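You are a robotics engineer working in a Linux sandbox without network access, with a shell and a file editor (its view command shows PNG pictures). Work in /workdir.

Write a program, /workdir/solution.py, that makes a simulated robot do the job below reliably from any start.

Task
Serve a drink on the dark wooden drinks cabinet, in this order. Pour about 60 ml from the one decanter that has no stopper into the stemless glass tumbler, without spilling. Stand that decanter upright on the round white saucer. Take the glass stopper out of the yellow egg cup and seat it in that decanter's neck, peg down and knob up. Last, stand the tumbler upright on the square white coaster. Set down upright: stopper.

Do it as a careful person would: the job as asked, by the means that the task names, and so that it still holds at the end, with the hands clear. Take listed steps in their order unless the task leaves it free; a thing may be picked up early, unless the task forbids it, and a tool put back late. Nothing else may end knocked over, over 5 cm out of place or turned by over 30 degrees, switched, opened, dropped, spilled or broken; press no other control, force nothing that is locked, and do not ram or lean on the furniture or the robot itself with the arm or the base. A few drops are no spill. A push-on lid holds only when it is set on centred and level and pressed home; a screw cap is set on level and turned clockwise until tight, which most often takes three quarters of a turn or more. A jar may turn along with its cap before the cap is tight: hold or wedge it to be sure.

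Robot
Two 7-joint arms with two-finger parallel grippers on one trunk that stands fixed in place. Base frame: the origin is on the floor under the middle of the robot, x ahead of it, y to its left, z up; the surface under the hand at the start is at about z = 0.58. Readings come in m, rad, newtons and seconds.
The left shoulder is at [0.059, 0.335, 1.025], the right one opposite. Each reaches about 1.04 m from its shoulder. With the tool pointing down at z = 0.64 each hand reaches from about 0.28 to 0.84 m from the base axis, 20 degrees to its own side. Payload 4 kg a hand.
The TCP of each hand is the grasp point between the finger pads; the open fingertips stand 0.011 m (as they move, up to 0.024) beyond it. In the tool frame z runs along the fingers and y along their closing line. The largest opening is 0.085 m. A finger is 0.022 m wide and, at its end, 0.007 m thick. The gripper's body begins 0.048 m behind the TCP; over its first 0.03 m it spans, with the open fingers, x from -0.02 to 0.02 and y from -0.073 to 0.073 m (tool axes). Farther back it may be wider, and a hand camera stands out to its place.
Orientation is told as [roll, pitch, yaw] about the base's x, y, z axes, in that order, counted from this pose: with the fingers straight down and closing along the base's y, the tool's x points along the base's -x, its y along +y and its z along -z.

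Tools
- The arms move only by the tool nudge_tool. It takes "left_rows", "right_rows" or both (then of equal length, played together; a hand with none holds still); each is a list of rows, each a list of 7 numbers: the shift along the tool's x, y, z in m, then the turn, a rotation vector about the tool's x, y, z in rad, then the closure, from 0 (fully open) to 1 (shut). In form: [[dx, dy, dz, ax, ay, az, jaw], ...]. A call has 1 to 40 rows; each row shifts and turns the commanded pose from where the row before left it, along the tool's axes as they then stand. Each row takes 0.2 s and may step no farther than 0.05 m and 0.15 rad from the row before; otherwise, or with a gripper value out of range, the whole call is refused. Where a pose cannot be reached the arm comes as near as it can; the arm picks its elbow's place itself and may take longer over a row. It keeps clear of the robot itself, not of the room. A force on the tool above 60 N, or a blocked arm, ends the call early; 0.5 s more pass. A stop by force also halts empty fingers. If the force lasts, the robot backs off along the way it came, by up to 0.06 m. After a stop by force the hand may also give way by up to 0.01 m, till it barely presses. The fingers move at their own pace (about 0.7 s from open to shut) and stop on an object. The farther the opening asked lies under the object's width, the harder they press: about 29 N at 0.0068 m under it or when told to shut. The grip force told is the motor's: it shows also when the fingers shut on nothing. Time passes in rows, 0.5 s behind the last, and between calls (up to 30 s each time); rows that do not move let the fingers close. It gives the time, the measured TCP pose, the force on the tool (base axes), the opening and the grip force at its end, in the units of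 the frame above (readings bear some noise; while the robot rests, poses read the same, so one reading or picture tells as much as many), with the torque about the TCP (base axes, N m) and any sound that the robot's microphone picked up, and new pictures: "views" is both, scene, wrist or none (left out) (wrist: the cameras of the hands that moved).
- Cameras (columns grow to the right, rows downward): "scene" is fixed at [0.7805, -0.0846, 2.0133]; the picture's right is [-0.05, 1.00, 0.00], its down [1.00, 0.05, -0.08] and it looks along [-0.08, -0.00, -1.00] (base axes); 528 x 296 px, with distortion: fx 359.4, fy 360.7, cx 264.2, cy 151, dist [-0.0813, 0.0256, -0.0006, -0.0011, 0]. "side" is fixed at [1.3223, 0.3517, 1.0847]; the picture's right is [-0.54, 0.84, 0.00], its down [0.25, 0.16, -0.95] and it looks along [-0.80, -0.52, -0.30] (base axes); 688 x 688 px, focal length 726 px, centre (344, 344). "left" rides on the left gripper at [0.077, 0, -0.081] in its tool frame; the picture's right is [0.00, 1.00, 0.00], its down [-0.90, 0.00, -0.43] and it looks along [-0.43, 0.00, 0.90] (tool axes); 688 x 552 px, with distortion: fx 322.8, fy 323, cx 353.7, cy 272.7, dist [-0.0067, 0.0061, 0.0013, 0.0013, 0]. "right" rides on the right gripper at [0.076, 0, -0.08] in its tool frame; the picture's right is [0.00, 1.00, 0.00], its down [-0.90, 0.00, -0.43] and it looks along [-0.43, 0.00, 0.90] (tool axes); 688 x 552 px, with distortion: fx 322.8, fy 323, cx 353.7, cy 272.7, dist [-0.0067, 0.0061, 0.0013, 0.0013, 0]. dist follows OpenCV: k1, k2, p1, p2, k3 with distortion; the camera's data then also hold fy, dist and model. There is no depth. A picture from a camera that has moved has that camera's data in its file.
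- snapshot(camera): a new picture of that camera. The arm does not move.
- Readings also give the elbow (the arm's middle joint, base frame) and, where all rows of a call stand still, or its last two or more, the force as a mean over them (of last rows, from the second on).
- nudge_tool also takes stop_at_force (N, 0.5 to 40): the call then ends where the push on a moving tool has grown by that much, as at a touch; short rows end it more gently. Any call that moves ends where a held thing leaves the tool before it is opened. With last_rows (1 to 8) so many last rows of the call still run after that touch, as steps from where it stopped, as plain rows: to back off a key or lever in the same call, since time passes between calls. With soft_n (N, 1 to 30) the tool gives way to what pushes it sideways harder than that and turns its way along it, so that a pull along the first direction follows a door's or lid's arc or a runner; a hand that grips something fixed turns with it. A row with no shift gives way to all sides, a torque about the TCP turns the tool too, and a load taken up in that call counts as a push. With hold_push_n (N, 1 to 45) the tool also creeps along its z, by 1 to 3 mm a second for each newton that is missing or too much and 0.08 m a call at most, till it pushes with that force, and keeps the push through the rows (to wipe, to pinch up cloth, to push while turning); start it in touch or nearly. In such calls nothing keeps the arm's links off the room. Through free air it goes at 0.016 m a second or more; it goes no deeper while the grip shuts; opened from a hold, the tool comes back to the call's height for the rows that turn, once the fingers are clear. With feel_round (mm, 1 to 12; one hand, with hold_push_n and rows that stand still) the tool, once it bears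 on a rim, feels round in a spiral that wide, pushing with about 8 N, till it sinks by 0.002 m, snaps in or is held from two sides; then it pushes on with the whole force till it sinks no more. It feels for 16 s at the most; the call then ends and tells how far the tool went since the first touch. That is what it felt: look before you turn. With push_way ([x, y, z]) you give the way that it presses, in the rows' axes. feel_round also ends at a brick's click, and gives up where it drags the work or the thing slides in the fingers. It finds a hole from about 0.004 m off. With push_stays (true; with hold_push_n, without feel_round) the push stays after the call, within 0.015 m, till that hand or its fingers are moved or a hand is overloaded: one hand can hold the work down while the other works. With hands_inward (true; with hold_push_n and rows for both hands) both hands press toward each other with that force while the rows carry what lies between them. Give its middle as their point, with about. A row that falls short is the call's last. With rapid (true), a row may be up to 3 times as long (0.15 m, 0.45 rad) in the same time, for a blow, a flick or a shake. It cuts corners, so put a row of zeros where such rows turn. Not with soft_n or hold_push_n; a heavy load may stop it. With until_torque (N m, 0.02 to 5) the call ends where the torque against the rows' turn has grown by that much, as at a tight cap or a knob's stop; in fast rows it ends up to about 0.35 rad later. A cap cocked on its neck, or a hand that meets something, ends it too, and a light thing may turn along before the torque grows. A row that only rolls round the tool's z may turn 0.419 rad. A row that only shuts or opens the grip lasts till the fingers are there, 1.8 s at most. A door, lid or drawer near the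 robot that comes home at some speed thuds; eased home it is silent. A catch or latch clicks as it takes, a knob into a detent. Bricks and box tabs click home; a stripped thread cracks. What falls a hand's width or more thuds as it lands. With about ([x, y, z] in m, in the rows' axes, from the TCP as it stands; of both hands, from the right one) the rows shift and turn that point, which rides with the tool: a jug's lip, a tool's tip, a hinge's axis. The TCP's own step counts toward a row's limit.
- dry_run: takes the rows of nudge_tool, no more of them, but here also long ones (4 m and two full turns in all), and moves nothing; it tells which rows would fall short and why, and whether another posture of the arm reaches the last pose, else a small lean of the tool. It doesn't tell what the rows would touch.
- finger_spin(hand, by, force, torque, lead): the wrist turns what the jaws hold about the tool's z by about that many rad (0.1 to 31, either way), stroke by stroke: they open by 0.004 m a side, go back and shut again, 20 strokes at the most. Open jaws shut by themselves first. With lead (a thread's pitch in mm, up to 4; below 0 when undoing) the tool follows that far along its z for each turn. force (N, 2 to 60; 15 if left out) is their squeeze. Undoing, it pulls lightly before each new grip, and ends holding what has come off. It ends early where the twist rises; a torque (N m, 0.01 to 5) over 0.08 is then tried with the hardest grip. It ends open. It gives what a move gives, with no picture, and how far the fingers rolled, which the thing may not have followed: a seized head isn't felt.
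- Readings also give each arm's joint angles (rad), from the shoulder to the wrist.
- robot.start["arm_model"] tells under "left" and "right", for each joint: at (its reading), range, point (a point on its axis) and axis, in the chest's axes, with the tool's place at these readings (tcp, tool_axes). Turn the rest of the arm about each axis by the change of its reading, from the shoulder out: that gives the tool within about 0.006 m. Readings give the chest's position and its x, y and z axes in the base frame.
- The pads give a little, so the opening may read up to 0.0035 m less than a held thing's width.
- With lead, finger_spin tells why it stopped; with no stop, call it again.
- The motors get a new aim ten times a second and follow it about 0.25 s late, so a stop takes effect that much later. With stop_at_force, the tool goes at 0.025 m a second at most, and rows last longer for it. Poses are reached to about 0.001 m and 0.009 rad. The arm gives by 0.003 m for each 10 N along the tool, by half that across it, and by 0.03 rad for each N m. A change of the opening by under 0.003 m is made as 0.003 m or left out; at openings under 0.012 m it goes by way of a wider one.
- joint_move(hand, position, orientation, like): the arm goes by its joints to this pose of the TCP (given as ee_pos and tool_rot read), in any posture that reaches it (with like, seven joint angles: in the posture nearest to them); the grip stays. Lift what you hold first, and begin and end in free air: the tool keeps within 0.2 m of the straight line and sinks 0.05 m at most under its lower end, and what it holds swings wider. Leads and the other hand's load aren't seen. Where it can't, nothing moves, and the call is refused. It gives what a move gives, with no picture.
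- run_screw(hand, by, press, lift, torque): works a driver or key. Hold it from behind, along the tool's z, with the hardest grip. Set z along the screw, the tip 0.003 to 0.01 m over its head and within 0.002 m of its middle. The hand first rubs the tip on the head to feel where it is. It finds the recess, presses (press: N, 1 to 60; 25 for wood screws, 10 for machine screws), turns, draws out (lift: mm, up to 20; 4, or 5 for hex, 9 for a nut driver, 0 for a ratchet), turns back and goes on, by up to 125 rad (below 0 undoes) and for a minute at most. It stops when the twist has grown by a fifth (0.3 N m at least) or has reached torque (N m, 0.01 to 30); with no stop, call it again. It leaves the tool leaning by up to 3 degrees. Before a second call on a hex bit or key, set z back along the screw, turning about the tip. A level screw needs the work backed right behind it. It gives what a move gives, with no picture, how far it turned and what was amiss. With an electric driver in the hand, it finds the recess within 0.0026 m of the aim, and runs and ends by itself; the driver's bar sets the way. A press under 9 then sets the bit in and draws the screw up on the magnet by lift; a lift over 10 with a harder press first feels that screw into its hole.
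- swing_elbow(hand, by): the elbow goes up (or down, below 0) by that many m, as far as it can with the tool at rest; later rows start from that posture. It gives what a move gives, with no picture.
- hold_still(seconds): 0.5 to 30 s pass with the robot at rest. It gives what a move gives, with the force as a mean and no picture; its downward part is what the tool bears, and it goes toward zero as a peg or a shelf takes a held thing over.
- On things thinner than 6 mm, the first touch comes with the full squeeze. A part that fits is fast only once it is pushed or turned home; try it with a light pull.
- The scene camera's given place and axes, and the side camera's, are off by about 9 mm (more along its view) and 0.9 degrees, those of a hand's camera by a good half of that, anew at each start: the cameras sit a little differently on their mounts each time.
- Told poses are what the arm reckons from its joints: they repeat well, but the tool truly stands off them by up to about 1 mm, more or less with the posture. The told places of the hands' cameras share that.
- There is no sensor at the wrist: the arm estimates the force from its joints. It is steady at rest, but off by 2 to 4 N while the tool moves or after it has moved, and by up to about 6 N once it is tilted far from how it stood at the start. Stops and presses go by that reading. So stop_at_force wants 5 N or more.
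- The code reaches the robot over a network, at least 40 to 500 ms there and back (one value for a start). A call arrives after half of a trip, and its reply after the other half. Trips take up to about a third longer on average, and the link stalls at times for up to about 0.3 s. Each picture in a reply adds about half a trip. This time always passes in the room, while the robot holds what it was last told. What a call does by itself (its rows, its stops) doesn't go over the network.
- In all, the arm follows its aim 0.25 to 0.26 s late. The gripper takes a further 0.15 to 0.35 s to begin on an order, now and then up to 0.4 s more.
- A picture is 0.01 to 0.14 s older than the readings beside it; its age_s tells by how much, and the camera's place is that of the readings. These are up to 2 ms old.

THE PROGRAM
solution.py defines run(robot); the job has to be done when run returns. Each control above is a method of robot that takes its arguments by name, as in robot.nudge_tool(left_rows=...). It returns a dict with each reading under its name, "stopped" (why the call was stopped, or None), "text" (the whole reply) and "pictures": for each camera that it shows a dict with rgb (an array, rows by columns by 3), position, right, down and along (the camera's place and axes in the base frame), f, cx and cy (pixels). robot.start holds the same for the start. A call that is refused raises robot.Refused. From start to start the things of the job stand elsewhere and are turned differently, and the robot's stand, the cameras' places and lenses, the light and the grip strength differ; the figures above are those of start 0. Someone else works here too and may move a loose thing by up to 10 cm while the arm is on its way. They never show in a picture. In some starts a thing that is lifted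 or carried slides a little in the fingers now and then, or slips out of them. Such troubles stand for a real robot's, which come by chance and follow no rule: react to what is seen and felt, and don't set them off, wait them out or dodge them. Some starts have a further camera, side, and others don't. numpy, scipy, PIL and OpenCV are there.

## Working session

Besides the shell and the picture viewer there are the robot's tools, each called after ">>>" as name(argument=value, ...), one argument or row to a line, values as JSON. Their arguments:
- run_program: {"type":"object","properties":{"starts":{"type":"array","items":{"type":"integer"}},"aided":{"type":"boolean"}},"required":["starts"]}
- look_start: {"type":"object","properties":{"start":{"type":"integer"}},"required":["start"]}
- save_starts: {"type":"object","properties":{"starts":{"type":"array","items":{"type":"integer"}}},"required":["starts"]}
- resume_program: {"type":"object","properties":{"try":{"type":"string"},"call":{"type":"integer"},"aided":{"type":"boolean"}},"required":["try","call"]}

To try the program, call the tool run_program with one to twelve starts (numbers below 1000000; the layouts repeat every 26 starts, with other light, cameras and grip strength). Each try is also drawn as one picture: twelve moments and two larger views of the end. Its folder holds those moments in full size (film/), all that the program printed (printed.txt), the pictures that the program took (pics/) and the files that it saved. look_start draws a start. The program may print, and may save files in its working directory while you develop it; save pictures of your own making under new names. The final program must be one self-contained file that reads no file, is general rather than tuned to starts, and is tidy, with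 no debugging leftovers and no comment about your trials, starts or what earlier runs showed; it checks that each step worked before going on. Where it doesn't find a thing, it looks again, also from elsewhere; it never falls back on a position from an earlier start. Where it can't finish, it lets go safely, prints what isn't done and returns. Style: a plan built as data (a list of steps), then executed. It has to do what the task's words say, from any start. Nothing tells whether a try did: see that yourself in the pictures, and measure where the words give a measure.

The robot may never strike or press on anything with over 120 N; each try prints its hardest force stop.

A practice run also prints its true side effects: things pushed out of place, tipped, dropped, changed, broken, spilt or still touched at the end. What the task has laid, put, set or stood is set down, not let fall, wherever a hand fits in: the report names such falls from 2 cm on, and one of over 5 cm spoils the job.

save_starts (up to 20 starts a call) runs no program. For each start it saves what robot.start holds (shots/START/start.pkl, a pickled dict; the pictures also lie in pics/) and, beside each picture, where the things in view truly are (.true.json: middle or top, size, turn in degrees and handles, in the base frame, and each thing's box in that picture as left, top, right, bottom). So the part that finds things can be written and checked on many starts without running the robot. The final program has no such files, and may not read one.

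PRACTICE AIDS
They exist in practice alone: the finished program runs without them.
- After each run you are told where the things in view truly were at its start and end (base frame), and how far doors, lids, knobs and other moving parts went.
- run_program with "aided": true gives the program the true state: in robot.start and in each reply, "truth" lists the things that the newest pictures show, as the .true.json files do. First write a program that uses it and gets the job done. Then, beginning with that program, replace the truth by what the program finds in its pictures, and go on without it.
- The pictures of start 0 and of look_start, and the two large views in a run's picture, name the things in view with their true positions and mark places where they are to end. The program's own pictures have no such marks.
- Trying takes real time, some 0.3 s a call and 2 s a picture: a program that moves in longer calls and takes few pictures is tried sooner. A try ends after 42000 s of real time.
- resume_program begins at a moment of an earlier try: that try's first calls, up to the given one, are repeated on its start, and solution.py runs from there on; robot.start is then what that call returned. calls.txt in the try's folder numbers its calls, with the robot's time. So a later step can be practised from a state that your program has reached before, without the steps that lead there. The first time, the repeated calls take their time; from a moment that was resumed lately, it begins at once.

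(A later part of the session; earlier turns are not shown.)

View /tmp/m0.png

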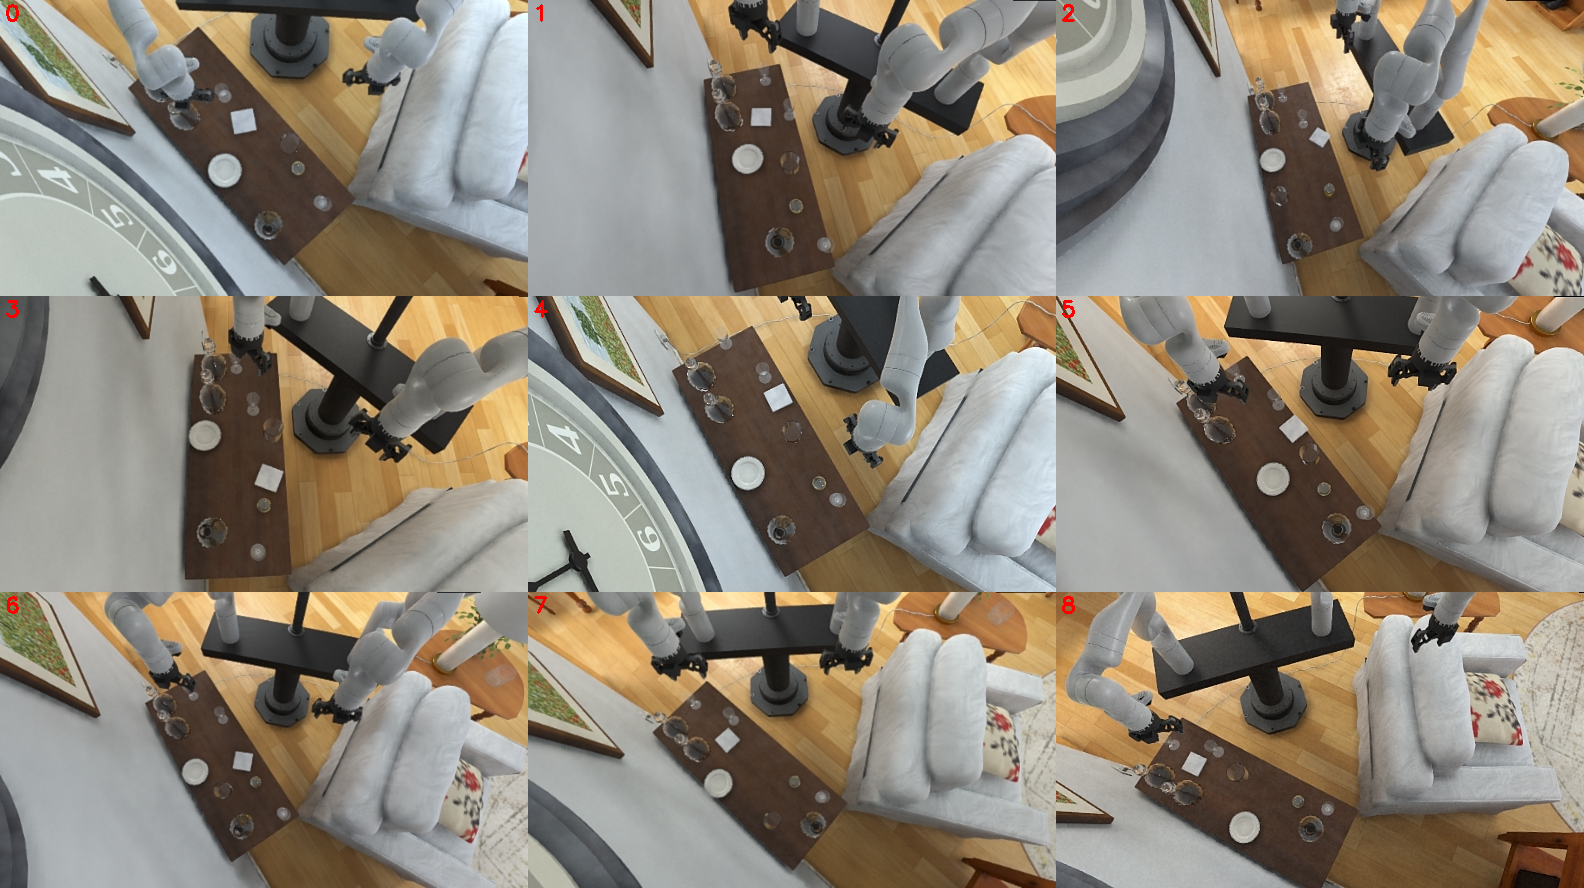

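View /tmp/m1.png

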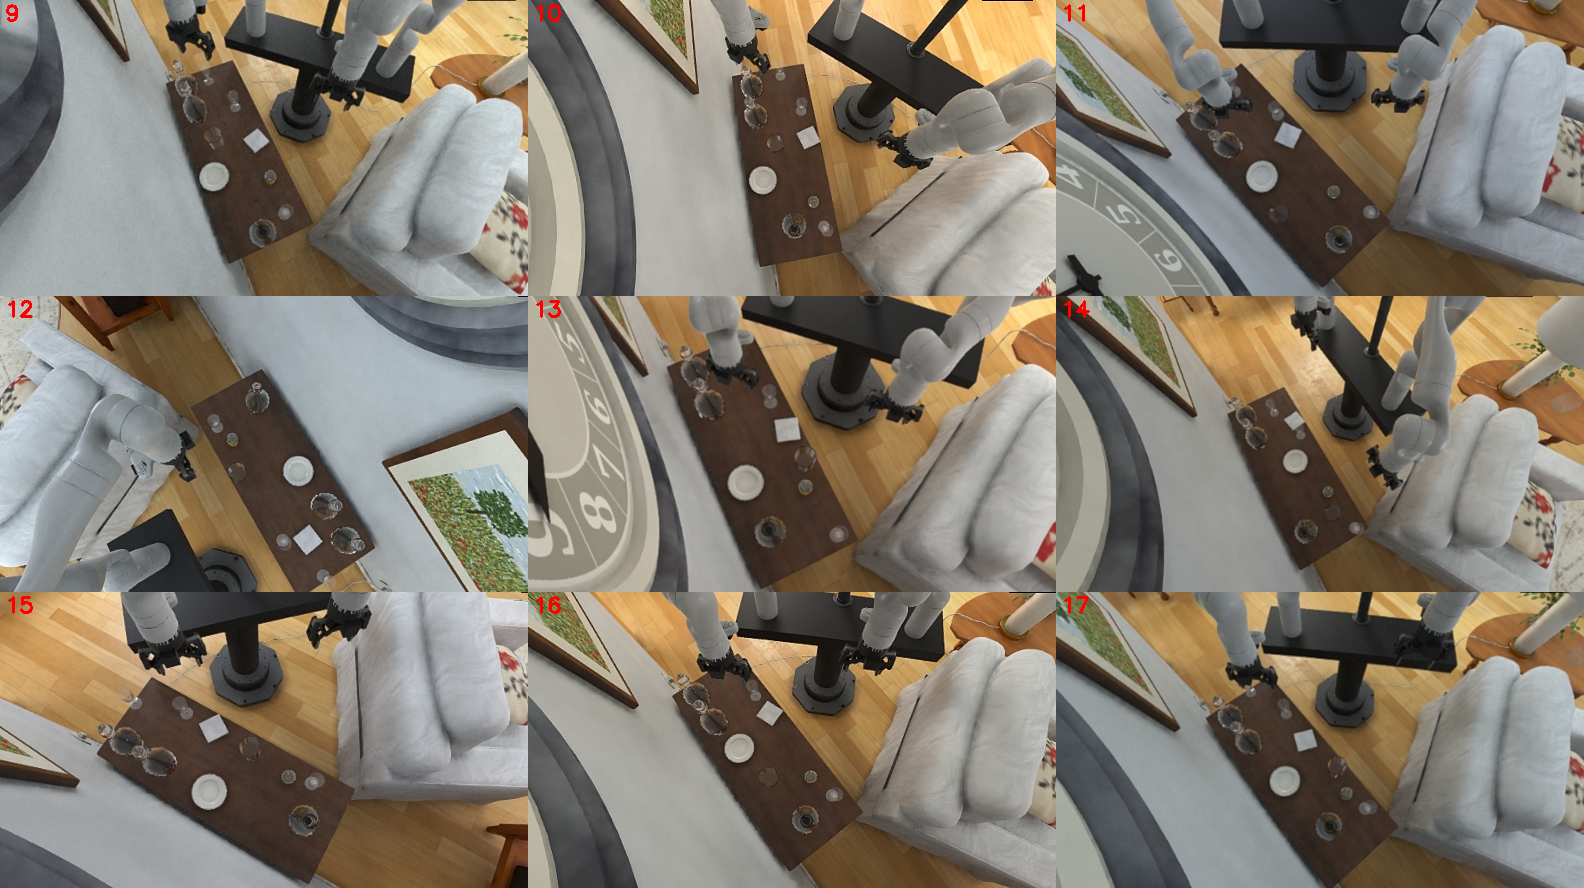

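View /tmp/m2.png

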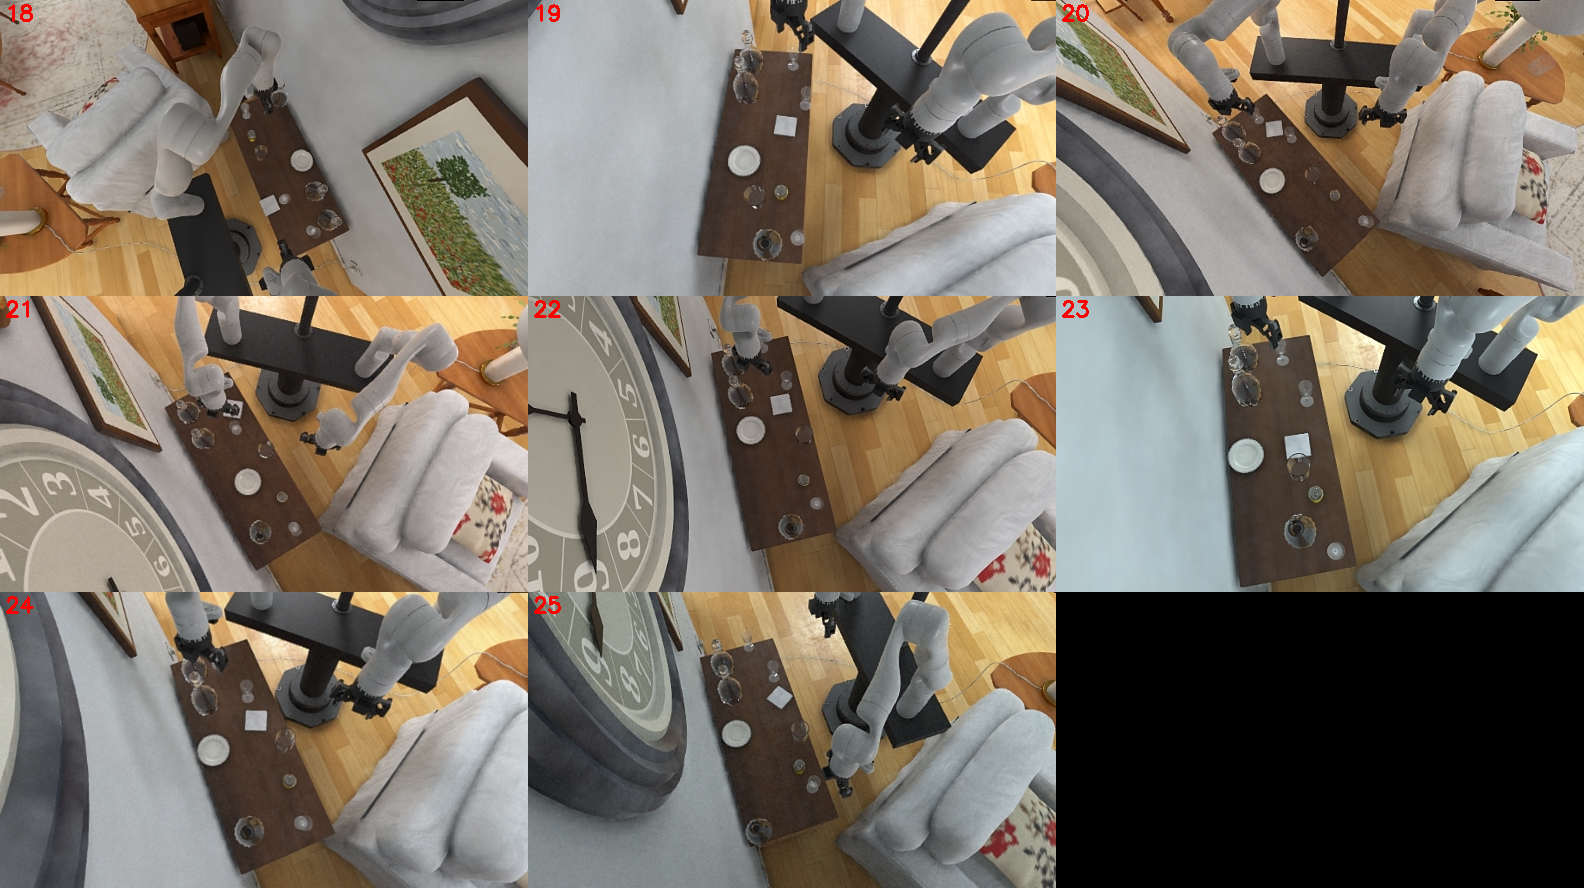

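```bash
cd /workdir; mkdir -p dev; cat > dev/truth.py <<'E'
import pickle, json, glob, numpy as np
def load(i):
    s=pickle.load(open(f'/workdir/shots/{i}/start.pkl','rb'))
    T={}
    for f in glob.glob(f'/workdir/shots/{i}/pics/*.true.json'):
        for t in json.load(open(f))['things']:
            T[(t['name'],tuple(t.get('centre',t.get('top'))))]=t
    return s,[T[k] for k in sorted(T)]
E
cat > /tmp/a.py <<'E'
import sys; sys.path.insert(0,'/workdir/dev')
from truth import *
sizes={}
for i in range(26):
    s,T=load(i)
    g=lambda n:[t for t in T if t['name']==n]
    for t in T: sizes.setdefault(t['name'],set()).add((tuple(t['size']),tuple(t.get('foot_top_z') or ())))
    b=(g('brandy decanter stopper')+g('brandy decanter'))
    yaw=g('sherry glass')[0]['yaw']
    o=np.array(b[0]['centre'][:2]) if b else np.array([np.nan,np.nan])
    a=np.radians(yaw); R=np.array([[np.cos(a),np.sin(a)],[-np.sin(a),np.cos(a)]])
    def c(n):
        return ' '.join('(%.3f %.3f)'%tuple(R@(np.array(t.get('centre',t.get('top'))[:2])-o)) for t in g(n))
    print(i,yaw,o,'dec',c('sherry decanter'),'tum',c('tumbler'),'sau',c('saucer'),'coa',c('marble coaster'),'stop',c('sherry decanter stopper'),'gl',c('sherry glass'))
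for k,v in sizes.items(): print(k,v)
for i in range(26):
    s,T=load(i)
    g=lambda n:[t for t in T if t['name']==n]
    def c(n):
        return ' '.join('(%.3f %.3f)'%tuple(np.array(t.get('centre',t.get('top'))[:2])) for t in g(n))
    print(i,'dec',c('sherry decanter'),'tum',c('tumbler'),'sau',c('saucer'),'coa',c('marble coaster'),'stop',c('sherry decanter stopper'),[t['tilt'] for t in g('sherry decanter stopper')])
E
python3 /tmp/a.py
```

```text
0 -45.0 [ 0.573 -0.417] dec (0.035 0.522) tum (-0.228 0.348) sau (0.027 0.255) coa (-0.158 0.157) stop (-0.190 0.441) gl (-0.100 -0.180) (-0.170 0.030)
1 -45.0 [ 0.573 -0.417] dec (-0.102 0.550) tum (-0.209 0.268) sau (-0.041 0.192) coa (-0.135 0.009) stop (-0.193 0.442) gl (-0.263 0.030) (-0.263 0.600)
2 0.0 [0.75 0.06] dec (0.004 0.637) tum (0.038 0.403) sau (0.037 0.196) coa (-0.238 0.137) stop (-0.190 0.440) gl (-0.172 0.030) (-0.172 0.600)
3 -45.0 [ 0.573 -0.346] dec (-0.005 0.528) tum (-0.238 0.145) sau (0.040 0.143) coa (-0.217 0.327) stop (-0.190 0.439) gl (-0.093 -0.180) (-0.163 0.030)
4 0.0 [0.75 0.11] dec (0.017 0.518) tum (-0.200 0.219) sau (0.030 0.266) coa (-0.224 0.060) stop (-0.192 0.443) gl (-0.220 -0.042) (-0.220 0.528)
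5 -45.0 [ 0.573 -0.417] dec (-0.141 0.579) tum (-0.228 0.300) sau (-0.056 0.281) coa (-0.246 0.158) stop (-0.190 0.441) gl (-0.187 -0.180) (-0.257 0.030)
6 -45.0 [ 0.573 -0.488] dec (-0.033 0.575) tum (-0.042 0.391) sau (0.037 0.230) coa (-0.192 0.313) stop (-0.190 0.441) gl (-0.151 -0.149) (-0.221 0.061)
7 -45.0 [ 0.608 -0.382] dec (-0.105 0.620) tum (-0.006 0.477) sau (0.049 0.175) coa (-0.127 0.057) stop (-0.190 0.441) gl (-0.220 0.005)
8 -45.0 [ 0.608 -0.452] dec (-0.116 0.540) tum (-0.175 0.146) sau (0.011 0.281) coa (-0.118 -0.073) stop (-0.190 0.440) gl (-0.150 -0.215) (-0.220 -0.005)
9 -45.0 [ 0.537 -0.453] dec (-0.069 0.636) tum (-0.033 0.175) sau (0.032 0.329) coa (-0.210 0.241) stop (-0.190 0.441) gl (-0.185 0.030)
10 -45.0 [ 0.608 -0.452] dec (-0.086 0.522) tum (-0.067 0.152) sau (0.023 0.301) coa (-0.230 0.135) stop (-0.190 0.440) gl (-0.150 -0.218) (-0.220 -0.008)
11 -45.0 [ 0.573 -0.417] dec (-0.079 0.587) tum (0.025 0.355) sau (-0.017 0.187) coa (-0.215 0.130) stop (-0.190 0.441) gl (-0.174 -0.180) (-0.244 0.030)
12 0.0 [0.7  0.16] dec (-0.011 0.535) tum (-0.241 0.302) sau (-0.010 0.182) coa (-0.128 -0.086) stop (-0.190 0.440) gl (-0.220 -0.033) (-0.150 -0.243)
13 -45.0 [ 0.538 -0.452] dec (-0.011 0.530) tum (-0.233 0.346) sau (-0.003 0.322) coa (-0.231 0.200) stop (-0.190 0.439) gl (-0.150 -0.143) (-0.220 0.067)
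14 0.0 [nan nan] dec (nan nan) tum (nan nan) sau (nan nan) coa (nan nan) stop (nan nan) gl (nan nan)
15 -45.0 [ 0.608 -0.452] dec (-0.081 0.557) tum (-0.212 0.266) sau (-0.001 0.209) coa (-0.220 0.090) stop (-0.190 0.440) gl (-0.219 -0.041)
16 -45.0 [ 0.573 -0.488] dec (-0.071 0.558) tum (-0.052 0.341) sau (-0.020 0.150) coa (-0.223 0.096) stop (-0.190 0.441) gl (-0.150 -0.226) (-0.220 -0.016)
17 -45.0 [ 0.608 -0.453] dec (-0.051 0.494) tum (-0.231 0.330) sau (-0.023 0.230) coa (-0.209 0.134) stop (-0.190 0.441) gl (-0.150 -0.240) (-0.220 -0.030)
18 0.0 [0.65 0.16] dec (0.060 0.600) tum (-0.181 0.317) sau (0.026 0.192) coa (-0.250 0.033) stop (-0.190 0.440) gl (-0.166 0.600) (-0.096 -0.180)
19 -45.0 [ 0.573 -0.417] dec (-0.158 0.629) tum (-0.095 0.465) sau (-0.026 0.313) coa (-0.182 0.141) stop (-0.190 0.441) gl (-0.263 0.030)
20 -45.0 [ 0.573 -0.417] dec (0.039 0.503) tum (-0.173 0.295) sau (0.001 0.173) coa (-0.182 -0.052) stop (-0.190 0.440) gl (-0.150 -0.153) (-0.221 0.057)
21 -45.0 [ 0.573 -0.346] dec (-0.015 0.530) tum (-0.240 0.201) sau (-0.082 0.290) coa (-0.204 -0.074) stop (-0.190 0.439) gl (-0.095 -0.180) (-0.165 0.030)
22 -45.0 [ 0.608 -0.382] dec (-0.090 0.617) tum (-0.238 0.247) sau (-0.009 0.159) coa (-0.173 0.069) stop (-0.190 0.441) gl (-0.150 -0.229) (-0.220 -0.019)
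23 -45.0 [ 0.608 -0.382] dec (-0.120 0.552) tum (-0.151 0.340) sau (0.038 0.247) coa (-0.155 0.243) stop (-0.190 0.441) gl (-0.150 -0.150) (-0.220 0.060)
24 -45.0 [ 0.538 -0.382] dec (0.014 0.552) tum (-0.238 0.285) sau (0.042 0.203) coa (-0.169 0.145) stop (-0.191 0.440) gl (-0.105 -0.180) (-0.175 0.030)
25 0.0 [nan nan] dec (nan nan) tum (nan nan) sau (nan nan) coa (nan nan) stop (nan nan) gl (nan nan)
blue-rimmed saucer {((0.132, 0.132, 0.017), (0.58, 0.597))}
brandy decanter {((0.104, 0.101, 0.211), (0.58, 0.791))}
brandy decanter stopper {((0.048, 0.048, 0.069), (0.766, 0.835))}
marble coaster {((0.09, 0.09, 0.008), (0.58, 0.588))}
port decanter {((0.104, 0.101, 0.181), (0.58, 0.761))}
port decanter stopper {((0.048, 0.048, 0.069), (0.736, 0.805))}
saucer {((0.064, 0.064), ())}
sherry decanter {((0.104, 0.101, 0.201), (0.58, 0.781))}
sherry decanter stopper {((0.048, 0.048, 0.069), (0.617, 0.686))}
sherry glass {((0.052, 0.051, 0.11), (0.58, 0.69))}
tumbler {((0.08, 0.078, 0.092), (0.58, 0.672))}
egg cup {((0.05, 0.05, 0.062), (0.58, 0.642))}
0 dec (0.967 -0.073) tum (0.658 -0.010) sau (0.772 -0.256) coa (0.572 -0.194) stop (0.750 0.029) [0]
1 dec (0.890 0.044) tum (0.615 -0.080) sau (0.680 -0.252) coa (0.484 -0.315) stop (0.749 0.032) [0]
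2 dec (0.754 0.697) tum (0.788 0.463) sau (0.787 0.256) coa (0.512 0.197) stop (0.560 0.500) [0]
3 dec (0.943 0.031) tum (0.507 -0.075) sau (0.702 -0.273) coa (0.651 0.039) stop (0.749 0.099) [0]
4 dec (0.767 0.628) tum (0.550 0.329) sau (0.780 0.376) coa (0.526 0.170) stop (0.558 0.553) [0]
5 dec (0.883 0.092) tum (0.624 -0.044) sau (0.732 -0.179) coa (0.511 -0.131) stop (0.750 0.029) [0]
6 dec (0.956 -0.058) tum (0.820 -0.182) sau (0.762 -0.352) coa (0.658 -0.131) stop (0.750 -0.042) [0]
7 dec (0.972 0.131) tum (0.941 -0.041) sau (0.767 -0.293) coa (0.558 -0.252) stop (0.785 0.064) [0]
8 dec (0.908 0.012) tum (0.588 -0.225) sau (0.815 -0.261) coa (0.473 -0.420) stop (0.785 -0.007) [0]
9 dec (0.938 0.046) tum (0.637 -0.306) sau (0.792 -0.243) coa (0.559 -0.134) stop (0.714 -0.007) [0]
10 dec (0.916 -0.022) tum (0.668 -0.297) sau (0.837 -0.256) coa (0.541 -0.194) stop (0.785 -0.007) [0]
11 dec (0.932 0.054) tum (0.842 -0.184) sau (0.693 -0.273) coa (0.513 -0.173) stop (0.750 0.029) [0]
12 dec (0.689 0.695) tum (0.459 0.462) sau (0.690 0.342) coa (0.572 0.074) stop (0.510 0.600) [0]
13 dec (0.905 -0.069) tum (0.618 -0.042) sau (0.764 -0.222) coa (0.516 -0.147) stop (0.714 -0.007) [0]
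14 dec (0.740 0.657) tum (0.591 0.647) sau (0.626 0.317) coa (0.518 0.095) stop (0.560 0.550) [0]
15 dec (0.945 -0.001) tum (0.646 -0.114) sau (0.755 -0.304) coa (0.516 -0.233) stop (0.785 -0.007) [0]
16 dec (0.917 -0.043) tum (0.777 -0.210) sau (0.665 -0.368) coa (0.483 -0.262) stop (0.750 -0.042) [0]
17 dec (0.921 -0.068) tum (0.678 -0.057) sau (0.754 -0.274) coa (0.555 -0.210) stop (0.785 -0.007) [0]
18 dec (0.710 0.760) tum (0.469 0.477) sau (0.676 0.352) coa (0.400 0.193) stop (0.460 0.600) [0]
19 dec (0.906 0.140) tum (0.834 -0.021) sau (0.776 -0.177) coa (0.544 -0.189) stop (0.750 0.029) [0]
20 dec (0.956 -0.089) tum (0.659 -0.086) sau (0.696 -0.296) coa (0.407 -0.325) stop (0.750 0.028) [0]
21 dec (0.937 0.039) tum (0.545 -0.034) sau (0.720 -0.083) coa (0.376 -0.254) stop (0.749 0.099) [0]
22 dec (0.981 0.118) tum (0.615 -0.039) sau (0.714 -0.263) coa (0.535 -0.211) stop (0.785 0.064) [0]
23 dec (0.914 0.093) tum (0.742 -0.035) sau (0.810 -0.234) coa (0.670 -0.101) stop (0.785 0.064) [0]
24 dec (0.938 -0.002) tum (0.571 -0.012) sau (0.711 -0.268) coa (0.521 -0.160) stop (0.714 0.064) [0]
25 dec (0.797 0.607) tum (0.508 0.250) sau (0.778 0.155) coa (0.535 0.037) stop (0.560 0.400) [0]
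```

```bash
cd /workdir; cat > /tmp/m.py <<'E'
import sys; sys.path.insert(0,'/workdir/dev')
from truth import *
import cv2
def crops(name,cam='side',n=12,H=400):
    out=[]
    for i in range(26):
        s,T=load(i)
        for t in json.load(open(f'shots/{i}/pics/000_{cam}.true.json'))['things']:
            if t['name']==name:
                l,u,r,b=t['box']
                if l<0 or u<0 or r>688 or b>688: continue
                im=s['pictures'][cam]['rgb'][:,:,::-1]
                h=int((b-u)*0.6); cx=(l+r)//2; cy=(u+b)//2; w=int(h*0.65)
                c=cv2.getRectSubPix(np.ascontiguousarray(im),(2*w,2*h),(cx,cy))
                c=cv2.resize(c,(260,400),interpolation=cv2.INTER_CUBIC)
                cv2.putText(c,str(i),(5,20),0,0.7,(0,0,255),2)
                out.append((b-u,c))
    out.sort(key=lambda x:-x[0])
    out=[c for _,c in out[:n]]
    while len(out)<n: out.append(out[0]*0)
    return np.vstack([np.hstack(out[:6]),np.hstack(out[6:12])])
cv2.imwrite('/tmp/m0.png',crops('sherry decanter'))
E
python3 /tmp/m.py
```

```text
(no output)
```

View /tmp/m0.png

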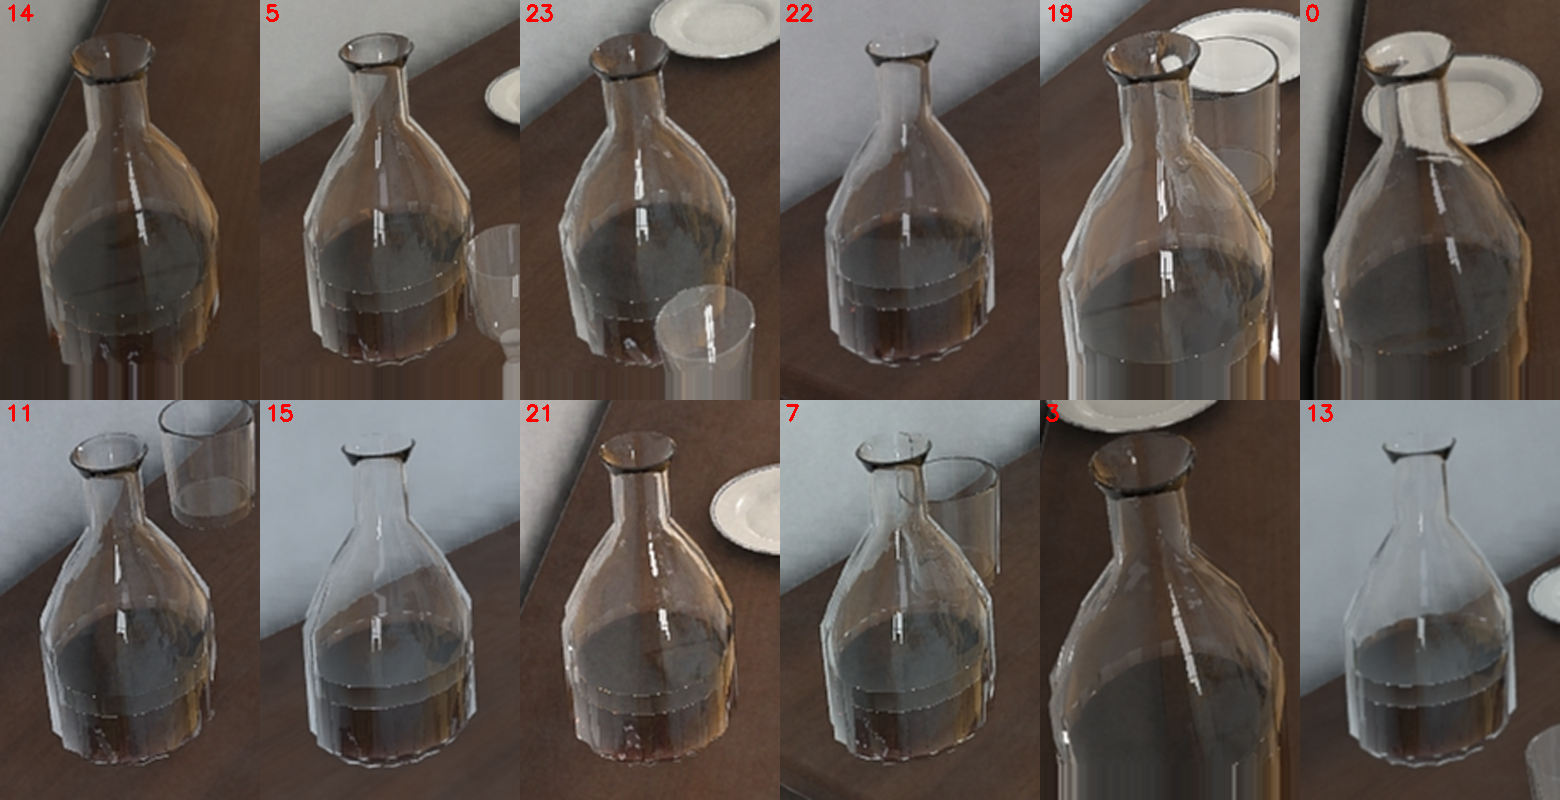

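```bash
cd /workdir; cat > /tmp/m.py <<'E'
import sys; sys.path.insert(0,'/workdir/dev')
from truth import *
import cv2
def crops(name,cam='side',n=6,k=0.6,dy=0):
    out=[]
    for i in range(26):
        s,T=load(i)
        for t in json.load(open(f'shots/{i}/pics/000_{cam}.true.json'))['things']:
            if t['name']==name:
                l,u,r,b=t['box']
                if l<0 or u<0 or r>688 or b>688: continue
                im=s['pictures'][cam]['rgb'][:,:,::-1]
                h=int((b-u)*k); cx=(l+r)//2; cy=int((u+b)//2+dy*(b-u)); w=int(h*0.65)
                c=cv2.getRectSubPix(np.ascontiguousarray(im),(2*w,2*h),(cx,cy))
                c=cv2.resize(c,(260,400),interpolation=cv2.INTER_CUBIC)
                cv2.putText(c,str(i),(5,20),0,0.7,(0,0,255),2)
                out.append((b-u,c))
    out.sort(key=lambda x:-x[0])
    out=[c for _,c in out[:n]]
    while len(out)<n: out.append(out[0]*0)
    return np.hstack(out[:6])
cv2.imwrite('/tmp/m0.png',np.vstack([crops('sherry decanter stopper',k=1.0,dy=0.3),crops('tumbler',k=0.7),crops('brandy decanter stopper',k=1.2,dy=0.3)]))
E
python3 /tmp/m.py
```

```text
(no output)
```

View /tmp/m0.png

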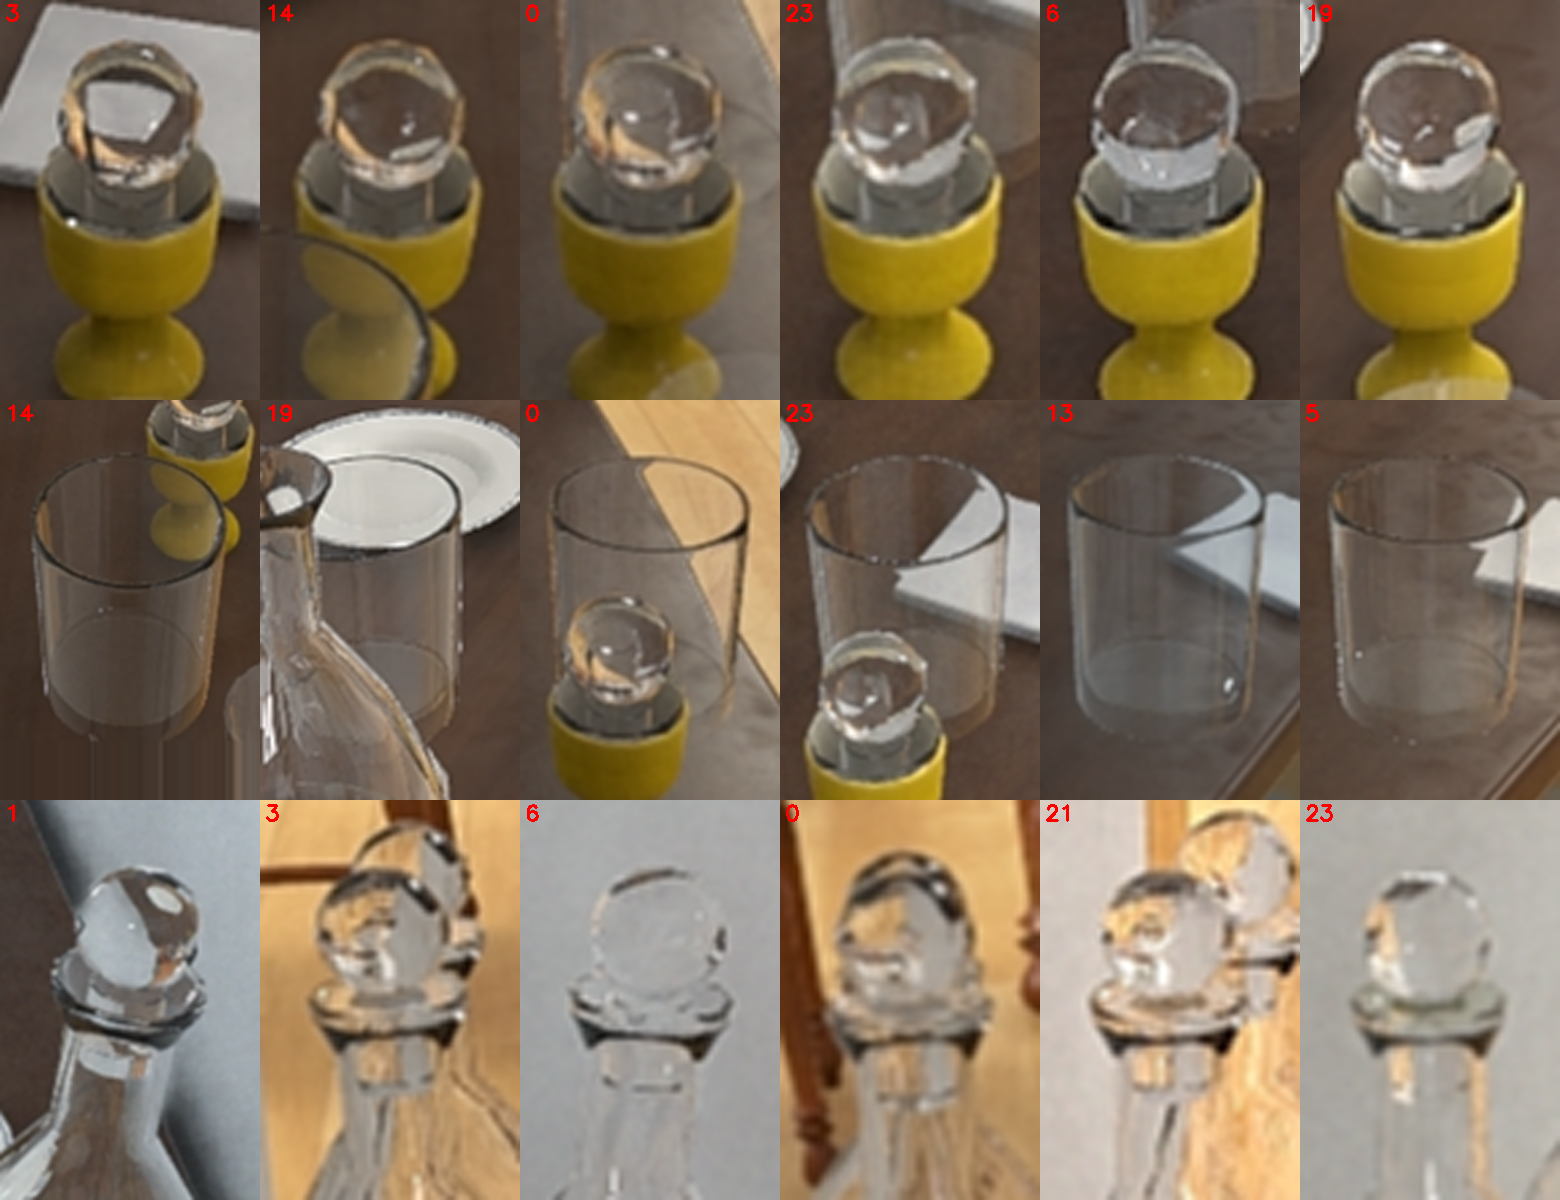

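```bash
cd /workdir; cat > dev/base.py <<'E'
import pickle, time
import cv2
import numpy as np
from scipy.spatial.transform import Rotation as Rot

R0 = np.diag([-1.0, 1.0, -1.0])
def rot_of(rpy): return Rot.from_euler("xyz", rpy).as_matrix() @ R0
def rpy_of(R):
    import warnings
    with warnings.catch_warnings():
        warnings.simplefilter("ignore")
        return Rot.from_matrix(R @ R0).as_euler("xyz")
def turn(v): return Rot.from_rotvec(v).as_matrix()
def rotvec(R): return Rot.from_matrix(R).as_rotvec()
def unit(v): v = np.asarray(v, float); return v / np.linalg.norm(v)
def facing(heading, dip, roll=0.0):
    """tool z toward heading, dipped; camera on top for roll 0"""
    h, d = np.radians(heading), np.radians(dip)
    z = np.array([np.cos(h)*np.cos(d), np.sin(h)*np.cos(d), -np.sin(d)])
    x = np.array([np.cos(h)*np.sin(d), np.sin(h)*np.sin(d), np.cos(d)])
    return np.column_stack([x, np.cross(z, x), z]) @ turn([0, 0, np.radians(roll)])
CAM_P = np.array([0.0765, 0, -0.081]); CAM_A = unit([-0.43, 0, 0.903])
def view_pose(target, heading, dip, dist, roll=0):
    """tool pose whose camera looks at target along heading/dip"""
    Rc = facing(heading, dip, roll)
    R = Rc @ turn([0, np.arctan2(0.43, 0.903), 0])
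    c = np.asarray(target) - Rc[:, 2] * dist
    return c - R @ CAM_P, R

class Dev:
    def __init__(s, robot):
        s.r = robot; s.last = robot.start; s.jaw = {"left": 0.0, "right": 0.0}; s.log = []; s.shots = []
    def pose(s, h): return np.array(s.last[h + "_ee_pos"]), rot_of(s.last[h + "_tool_rot"])
    def note(s, r, tag=""):
        s.last = {**s.last, **r}
        s.log.append((tag, {k: v for k, v in r.items() if k != "pictures"}))
        for c, p in (r.get("pictures") or {}).items():
            s.shots.append(dict(p, cam=c, tag=tag, truth=r.get("truth"), state={k: v for k, v in s.last.items() if k.startswith(("left", "right", "t")) and k not in ("text", "truth")}))
        if r.get("stopped"): print("STOPPED", tag, r["stopped"])
        return r
    def rows(s, h, way, step=0.04, ang=0.12, start=None):
        p, R = start or s.pose(h); out = []
        for p1, R1 in way:
            rv = rotvec(R.T @ R1); d = np.asarray(p1) - p
            n = int(max(1, np.ceil(np.linalg.norm(d) / step), np.ceil(np.linalg.norm(rv) / ang)))
            for i in range(n):
                out.append([*(R.T @ d / n), *(rv / n), s.jaw[h]]); R = R @ turn(rv / n)
            p = np.asarray(p1, float)
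        return [[float(x) for x in r] for r in out]
    def go(s, h, way, step=0.04, ang=0.12, tag="", **kw):
        rows = s.rows(h, way, step, ang)
        for i in range(0, len(rows), 40):
            r = s.note(s.r.nudge_tool(**{h + "_rows": rows[i:i + 40]}, **kw), tag)
            if r["stopped"]: break
        p, R = s.pose(h)
        print(f"go {tag} {h} t={r['t']} err {np.round((p-way[-1][0])*1000,1)} mm {np.round(np.degrees(rotvec(way[-1][1].T@R)),2)} q {s.last[h+'_joint angles']} el {s.last[h+'_elbow']} F {s.last[h+'_ft_force']} T {s.last[h+'_wrist_torque']} w {s.last[h+'_gripper_width']} g {s.last[h+'_grip_force']}")
        return r
    def grip(s, h, j):
        s.jaw[h] = j
        r = s.note(s.r.nudge_tool(**{h + "_rows": [[0, 0, 0, 0, 0, 0, j]]}), "grip")
        print("grip", r[h + "_gripper_width"], r[h + "_grip_force"], r[h + "_ft_force"], r[h + "_wrist_torque"])
        return r
    def snap(s, c, tag=""): return s.note(s.r.snapshot(camera=c), tag)["pictures"][c]
    def save(s): pickle.dump(dict(log=s.log, shots=s.shots), open("dump.pkl", "wb"))
    def truth(s, name):
        return [t for t in s.r.start["truth"] if t["name"] == name]
E
cat > dev/e1.py <<'E'
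def run(robot):
    d = Dev(robot)
    print(robot.start.keys()); print(robot.start["truth"])
    try:
        h = "right"
        p, R = d.pose(h)
        # roll the camera to the far side
        r = robot.dry_run(right_rows=[[0, 0, 0, 0, 0, -3.1, 0]]); print(r)
        r = robot.dry_run(right_rows=[[0, 0, 0, 0, 0, 3.1, 0]]); print(r)
        r = robot.dry_run(right_rows=[[-0.3, 0.3, 0, 0, 0, 0, 0],[-0.3, 0.0, 0, 0, 0, 0, 0]]); print(r)
        r = d.note(robot.hold_still(seconds=1)); print(r)
        r = robot.snapshot(camera="right"); print({k: v for k, v in r.items() if k != "pictures"})
    finally:
        d.save()
E
cat dev/base.py dev/e1.py > solution.py
```

```text
(no output)
```

>>> run_program(
  starts=[0],
  aided=true,
)

```text
start 0: the program ran to its end; ended at 2 s after 5 calls; force stops 0; side effects: none; picture: runs/003_start0/film.png
truly, at the start (base frame, m): sherry decanter middle [0.967, -0.073, 0.681], turned -141.0 degrees; tumbler middle [0.658, -0.01, 0.626], turned -29.0 degrees; saucer top [0.772, -0.256, 0.585], turned 59.0 degrees; sherry decanter stopper middle [0.75, 0.029, 0.651], turned -45.0 degrees; marble coaster middle [0.572, -0.194, 0.584], turned 104.0 degrees; brandy decanter stopper middle [0.573, -0.417, 0.801], turned -45.0 degrees; port decanter stopper middle [0.46, -0.53, 0.771], turned -45.0 degrees; brandy decanter middle [0.573, -0.417, 0.686], turned -45.0 degrees; sherry glass middle [0.474, -0.276, 0.635], turned -45.0 degrees; port decanter middle [0.46, -0.53, 0.671], turned -45.0 degrees; sherry glass middle [0.375, -0.474, 0.635], turned -45.0 degrees; blue-rimmed saucer middle [0.772, -0.256, 0.589], turned 59.0 degrees
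truly, at the end (base frame, m): sherry decanter middle [0.967, -0.073, 0.681], turned -141.0 degrees; tumbler middle [0.658, -0.01, 0.626], turned -29.0 degrees; saucer top [0.772, -0.256, 0.585], turned 59.0 degrees; sherry decanter stopper middle [0.75, 0.029, 0.651], turned -45.0 degrees; marble coaster middle [0.572, -0.194, 0.584], turned 104.0 degrees; brandy decanter stopper middle [0.573, -0.417, 0.801], turned -45.0 degrees; port decanter stopper middle [0.46, -0.53, 0.771], turned -45.0 degrees; brandy decanter middle [0.573, -0.417, 0.686], turned -45.0 degrees; sherry glass middle [0.474, -0.276, 0.635], turned -45.0 degrees; port decanter middle [0.46, -0.53, 0.671], turned -45.0 degrees; sherry glass middle [0.375, -0.474, 0.635], turned -45.0 degrees; blue-rimmed saucer middle [0.772, -0.256, 0.589], turned 59.0 degrees
decanter', 'centre': [0.573, -0.417, 0.686], 'size': [0.104, 0.101, 0.211], 'yaw': -45.0, 'tilt': 0, 'foot_top_z': [0.58, 0.791]}, {'name': 'sherry glass', 'centre': [0.474, -0.276, 0.635], 'size': [0.052, 0.051, 0.11], 'yaw': -45.0, 'tilt': 0, 'foot_top_z': [0.58, 0.69]}, {'name': 'port decanter', 'centre': [0.46, -0.53, 0.671], 'size': [0.104, 0.101, 0.181], 'yaw': -45.0, 'tilt': 0, 'foot_top_z': [0.58, 0.761]}, {'name': 'sherry glass', 'centre': [0.375, -0.474, 0.635], 'size': [0.052, 0.051, 0.11], 'yaw': -45.0, 'tilt': 0, 'foot_top_z': [0.58, 0.69]}, {'name': 'blue-rimmed saucer', 'centre': [0.772, -0.256, 0.589], 'size': [0.132, 0.132, 0.017], 'yaw': 59.0, 'tilt': 0, 'foot_top_z': [0.58, 0.597]}], 'pictures': {}}
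{'stopped': None, 'text': 'taken', 'taken': '', 'truth': [{'name': 'sherry decanter', 'centre': [0.967, -0.073, 0.681], 'size': [0.104, 0.101, 0.201], 'yaw': -141.0, 'tilt': 0, 'foot_top_z': [0.58, 0.781]}, {'name': 'tumbler', 'centre': [0.658, -0.01, 0.626], 'size': [0.08, 0.078, 0.092], 'yaw': -29.0, 'tilt': 0, 'foot_top_z': [0.58, 0.672]}, {'name': 'saucer', 'top': [0.772, -0.256, 0.585], 'size': [0.064, 0.064], 'yaw': 59.0}, {'name': 'sherry decanter stopper', 'centre': [0.75, 0.029, 0.651], 'size': [0.048, 0.048, 0.069], 'yaw': -45.0, 'tilt': 0, 'foot_top_z': [0.617, 0.686]}, {'name': 'marble coaster', 'centre': [0.572, -0.194, 0.584], 'size': [0.09, 0.09, 0.008], 'yaw': 104.0, 'tilt': 0, 'foot_top_z': [0.58, 0.588]}, {'name': 'brandy decanter stopper', 'centre': [0.573, -0.417, 0.801], 'size': [0.048, 0.048, 0.069], 'yaw': -45.0, 'tilt': 0, 'foot_top_z': [0.766, 0.835]}, {'name': 'port decanter stopper', 'centre': [0.46, -0.53, 0.771], 'size': [0.048, 0.048, 0.069], 'yaw': -45.0, 'tilt': 0, 'foot_top_z': [0.736, 0.805]}, {'name': 'brandy decanter', 'centre': [0.573, -0.417, 0.686], 'size': [0.104, 0.101, 0.211], 'yaw': -45.0, 'tilt': 0, 'foot_top_z': [0.58, 0.791]}, {'name': 'sherry glass', 'centre': [0.474, -0.276, 0.635], 'size': [0.052, 0.051, 0.11], 'yaw': -45.0, 'tilt': 0, 'foot_top_z': [0.58, 0.69]}, {'name': 'port decanter', 'centre': [0.46, -0.53, 0.671], 'size': [0.104, 0.101, 0.181], 'yaw': -45.0, 'tilt': 0, 'foot_top_z': [0.58, 0.761]}, {'name': 'sherry glass', 'centre': [0.375, -0.474, 0.635], 'size': [0.052, 0.051, 0.11], 'yaw': -45.0, 'tilt': 0, 'foot_top_z': [0.58, 0.69]}, {'name': 'blue-rimmed saucer', 'centre': [0.772, -0.256, 0.589], 'size': [0.132, 0.132, 0.017], 'yaw': 59.0, 'tilt': 0, 'foot_top_z': [0.58, 0.597]}]}
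```

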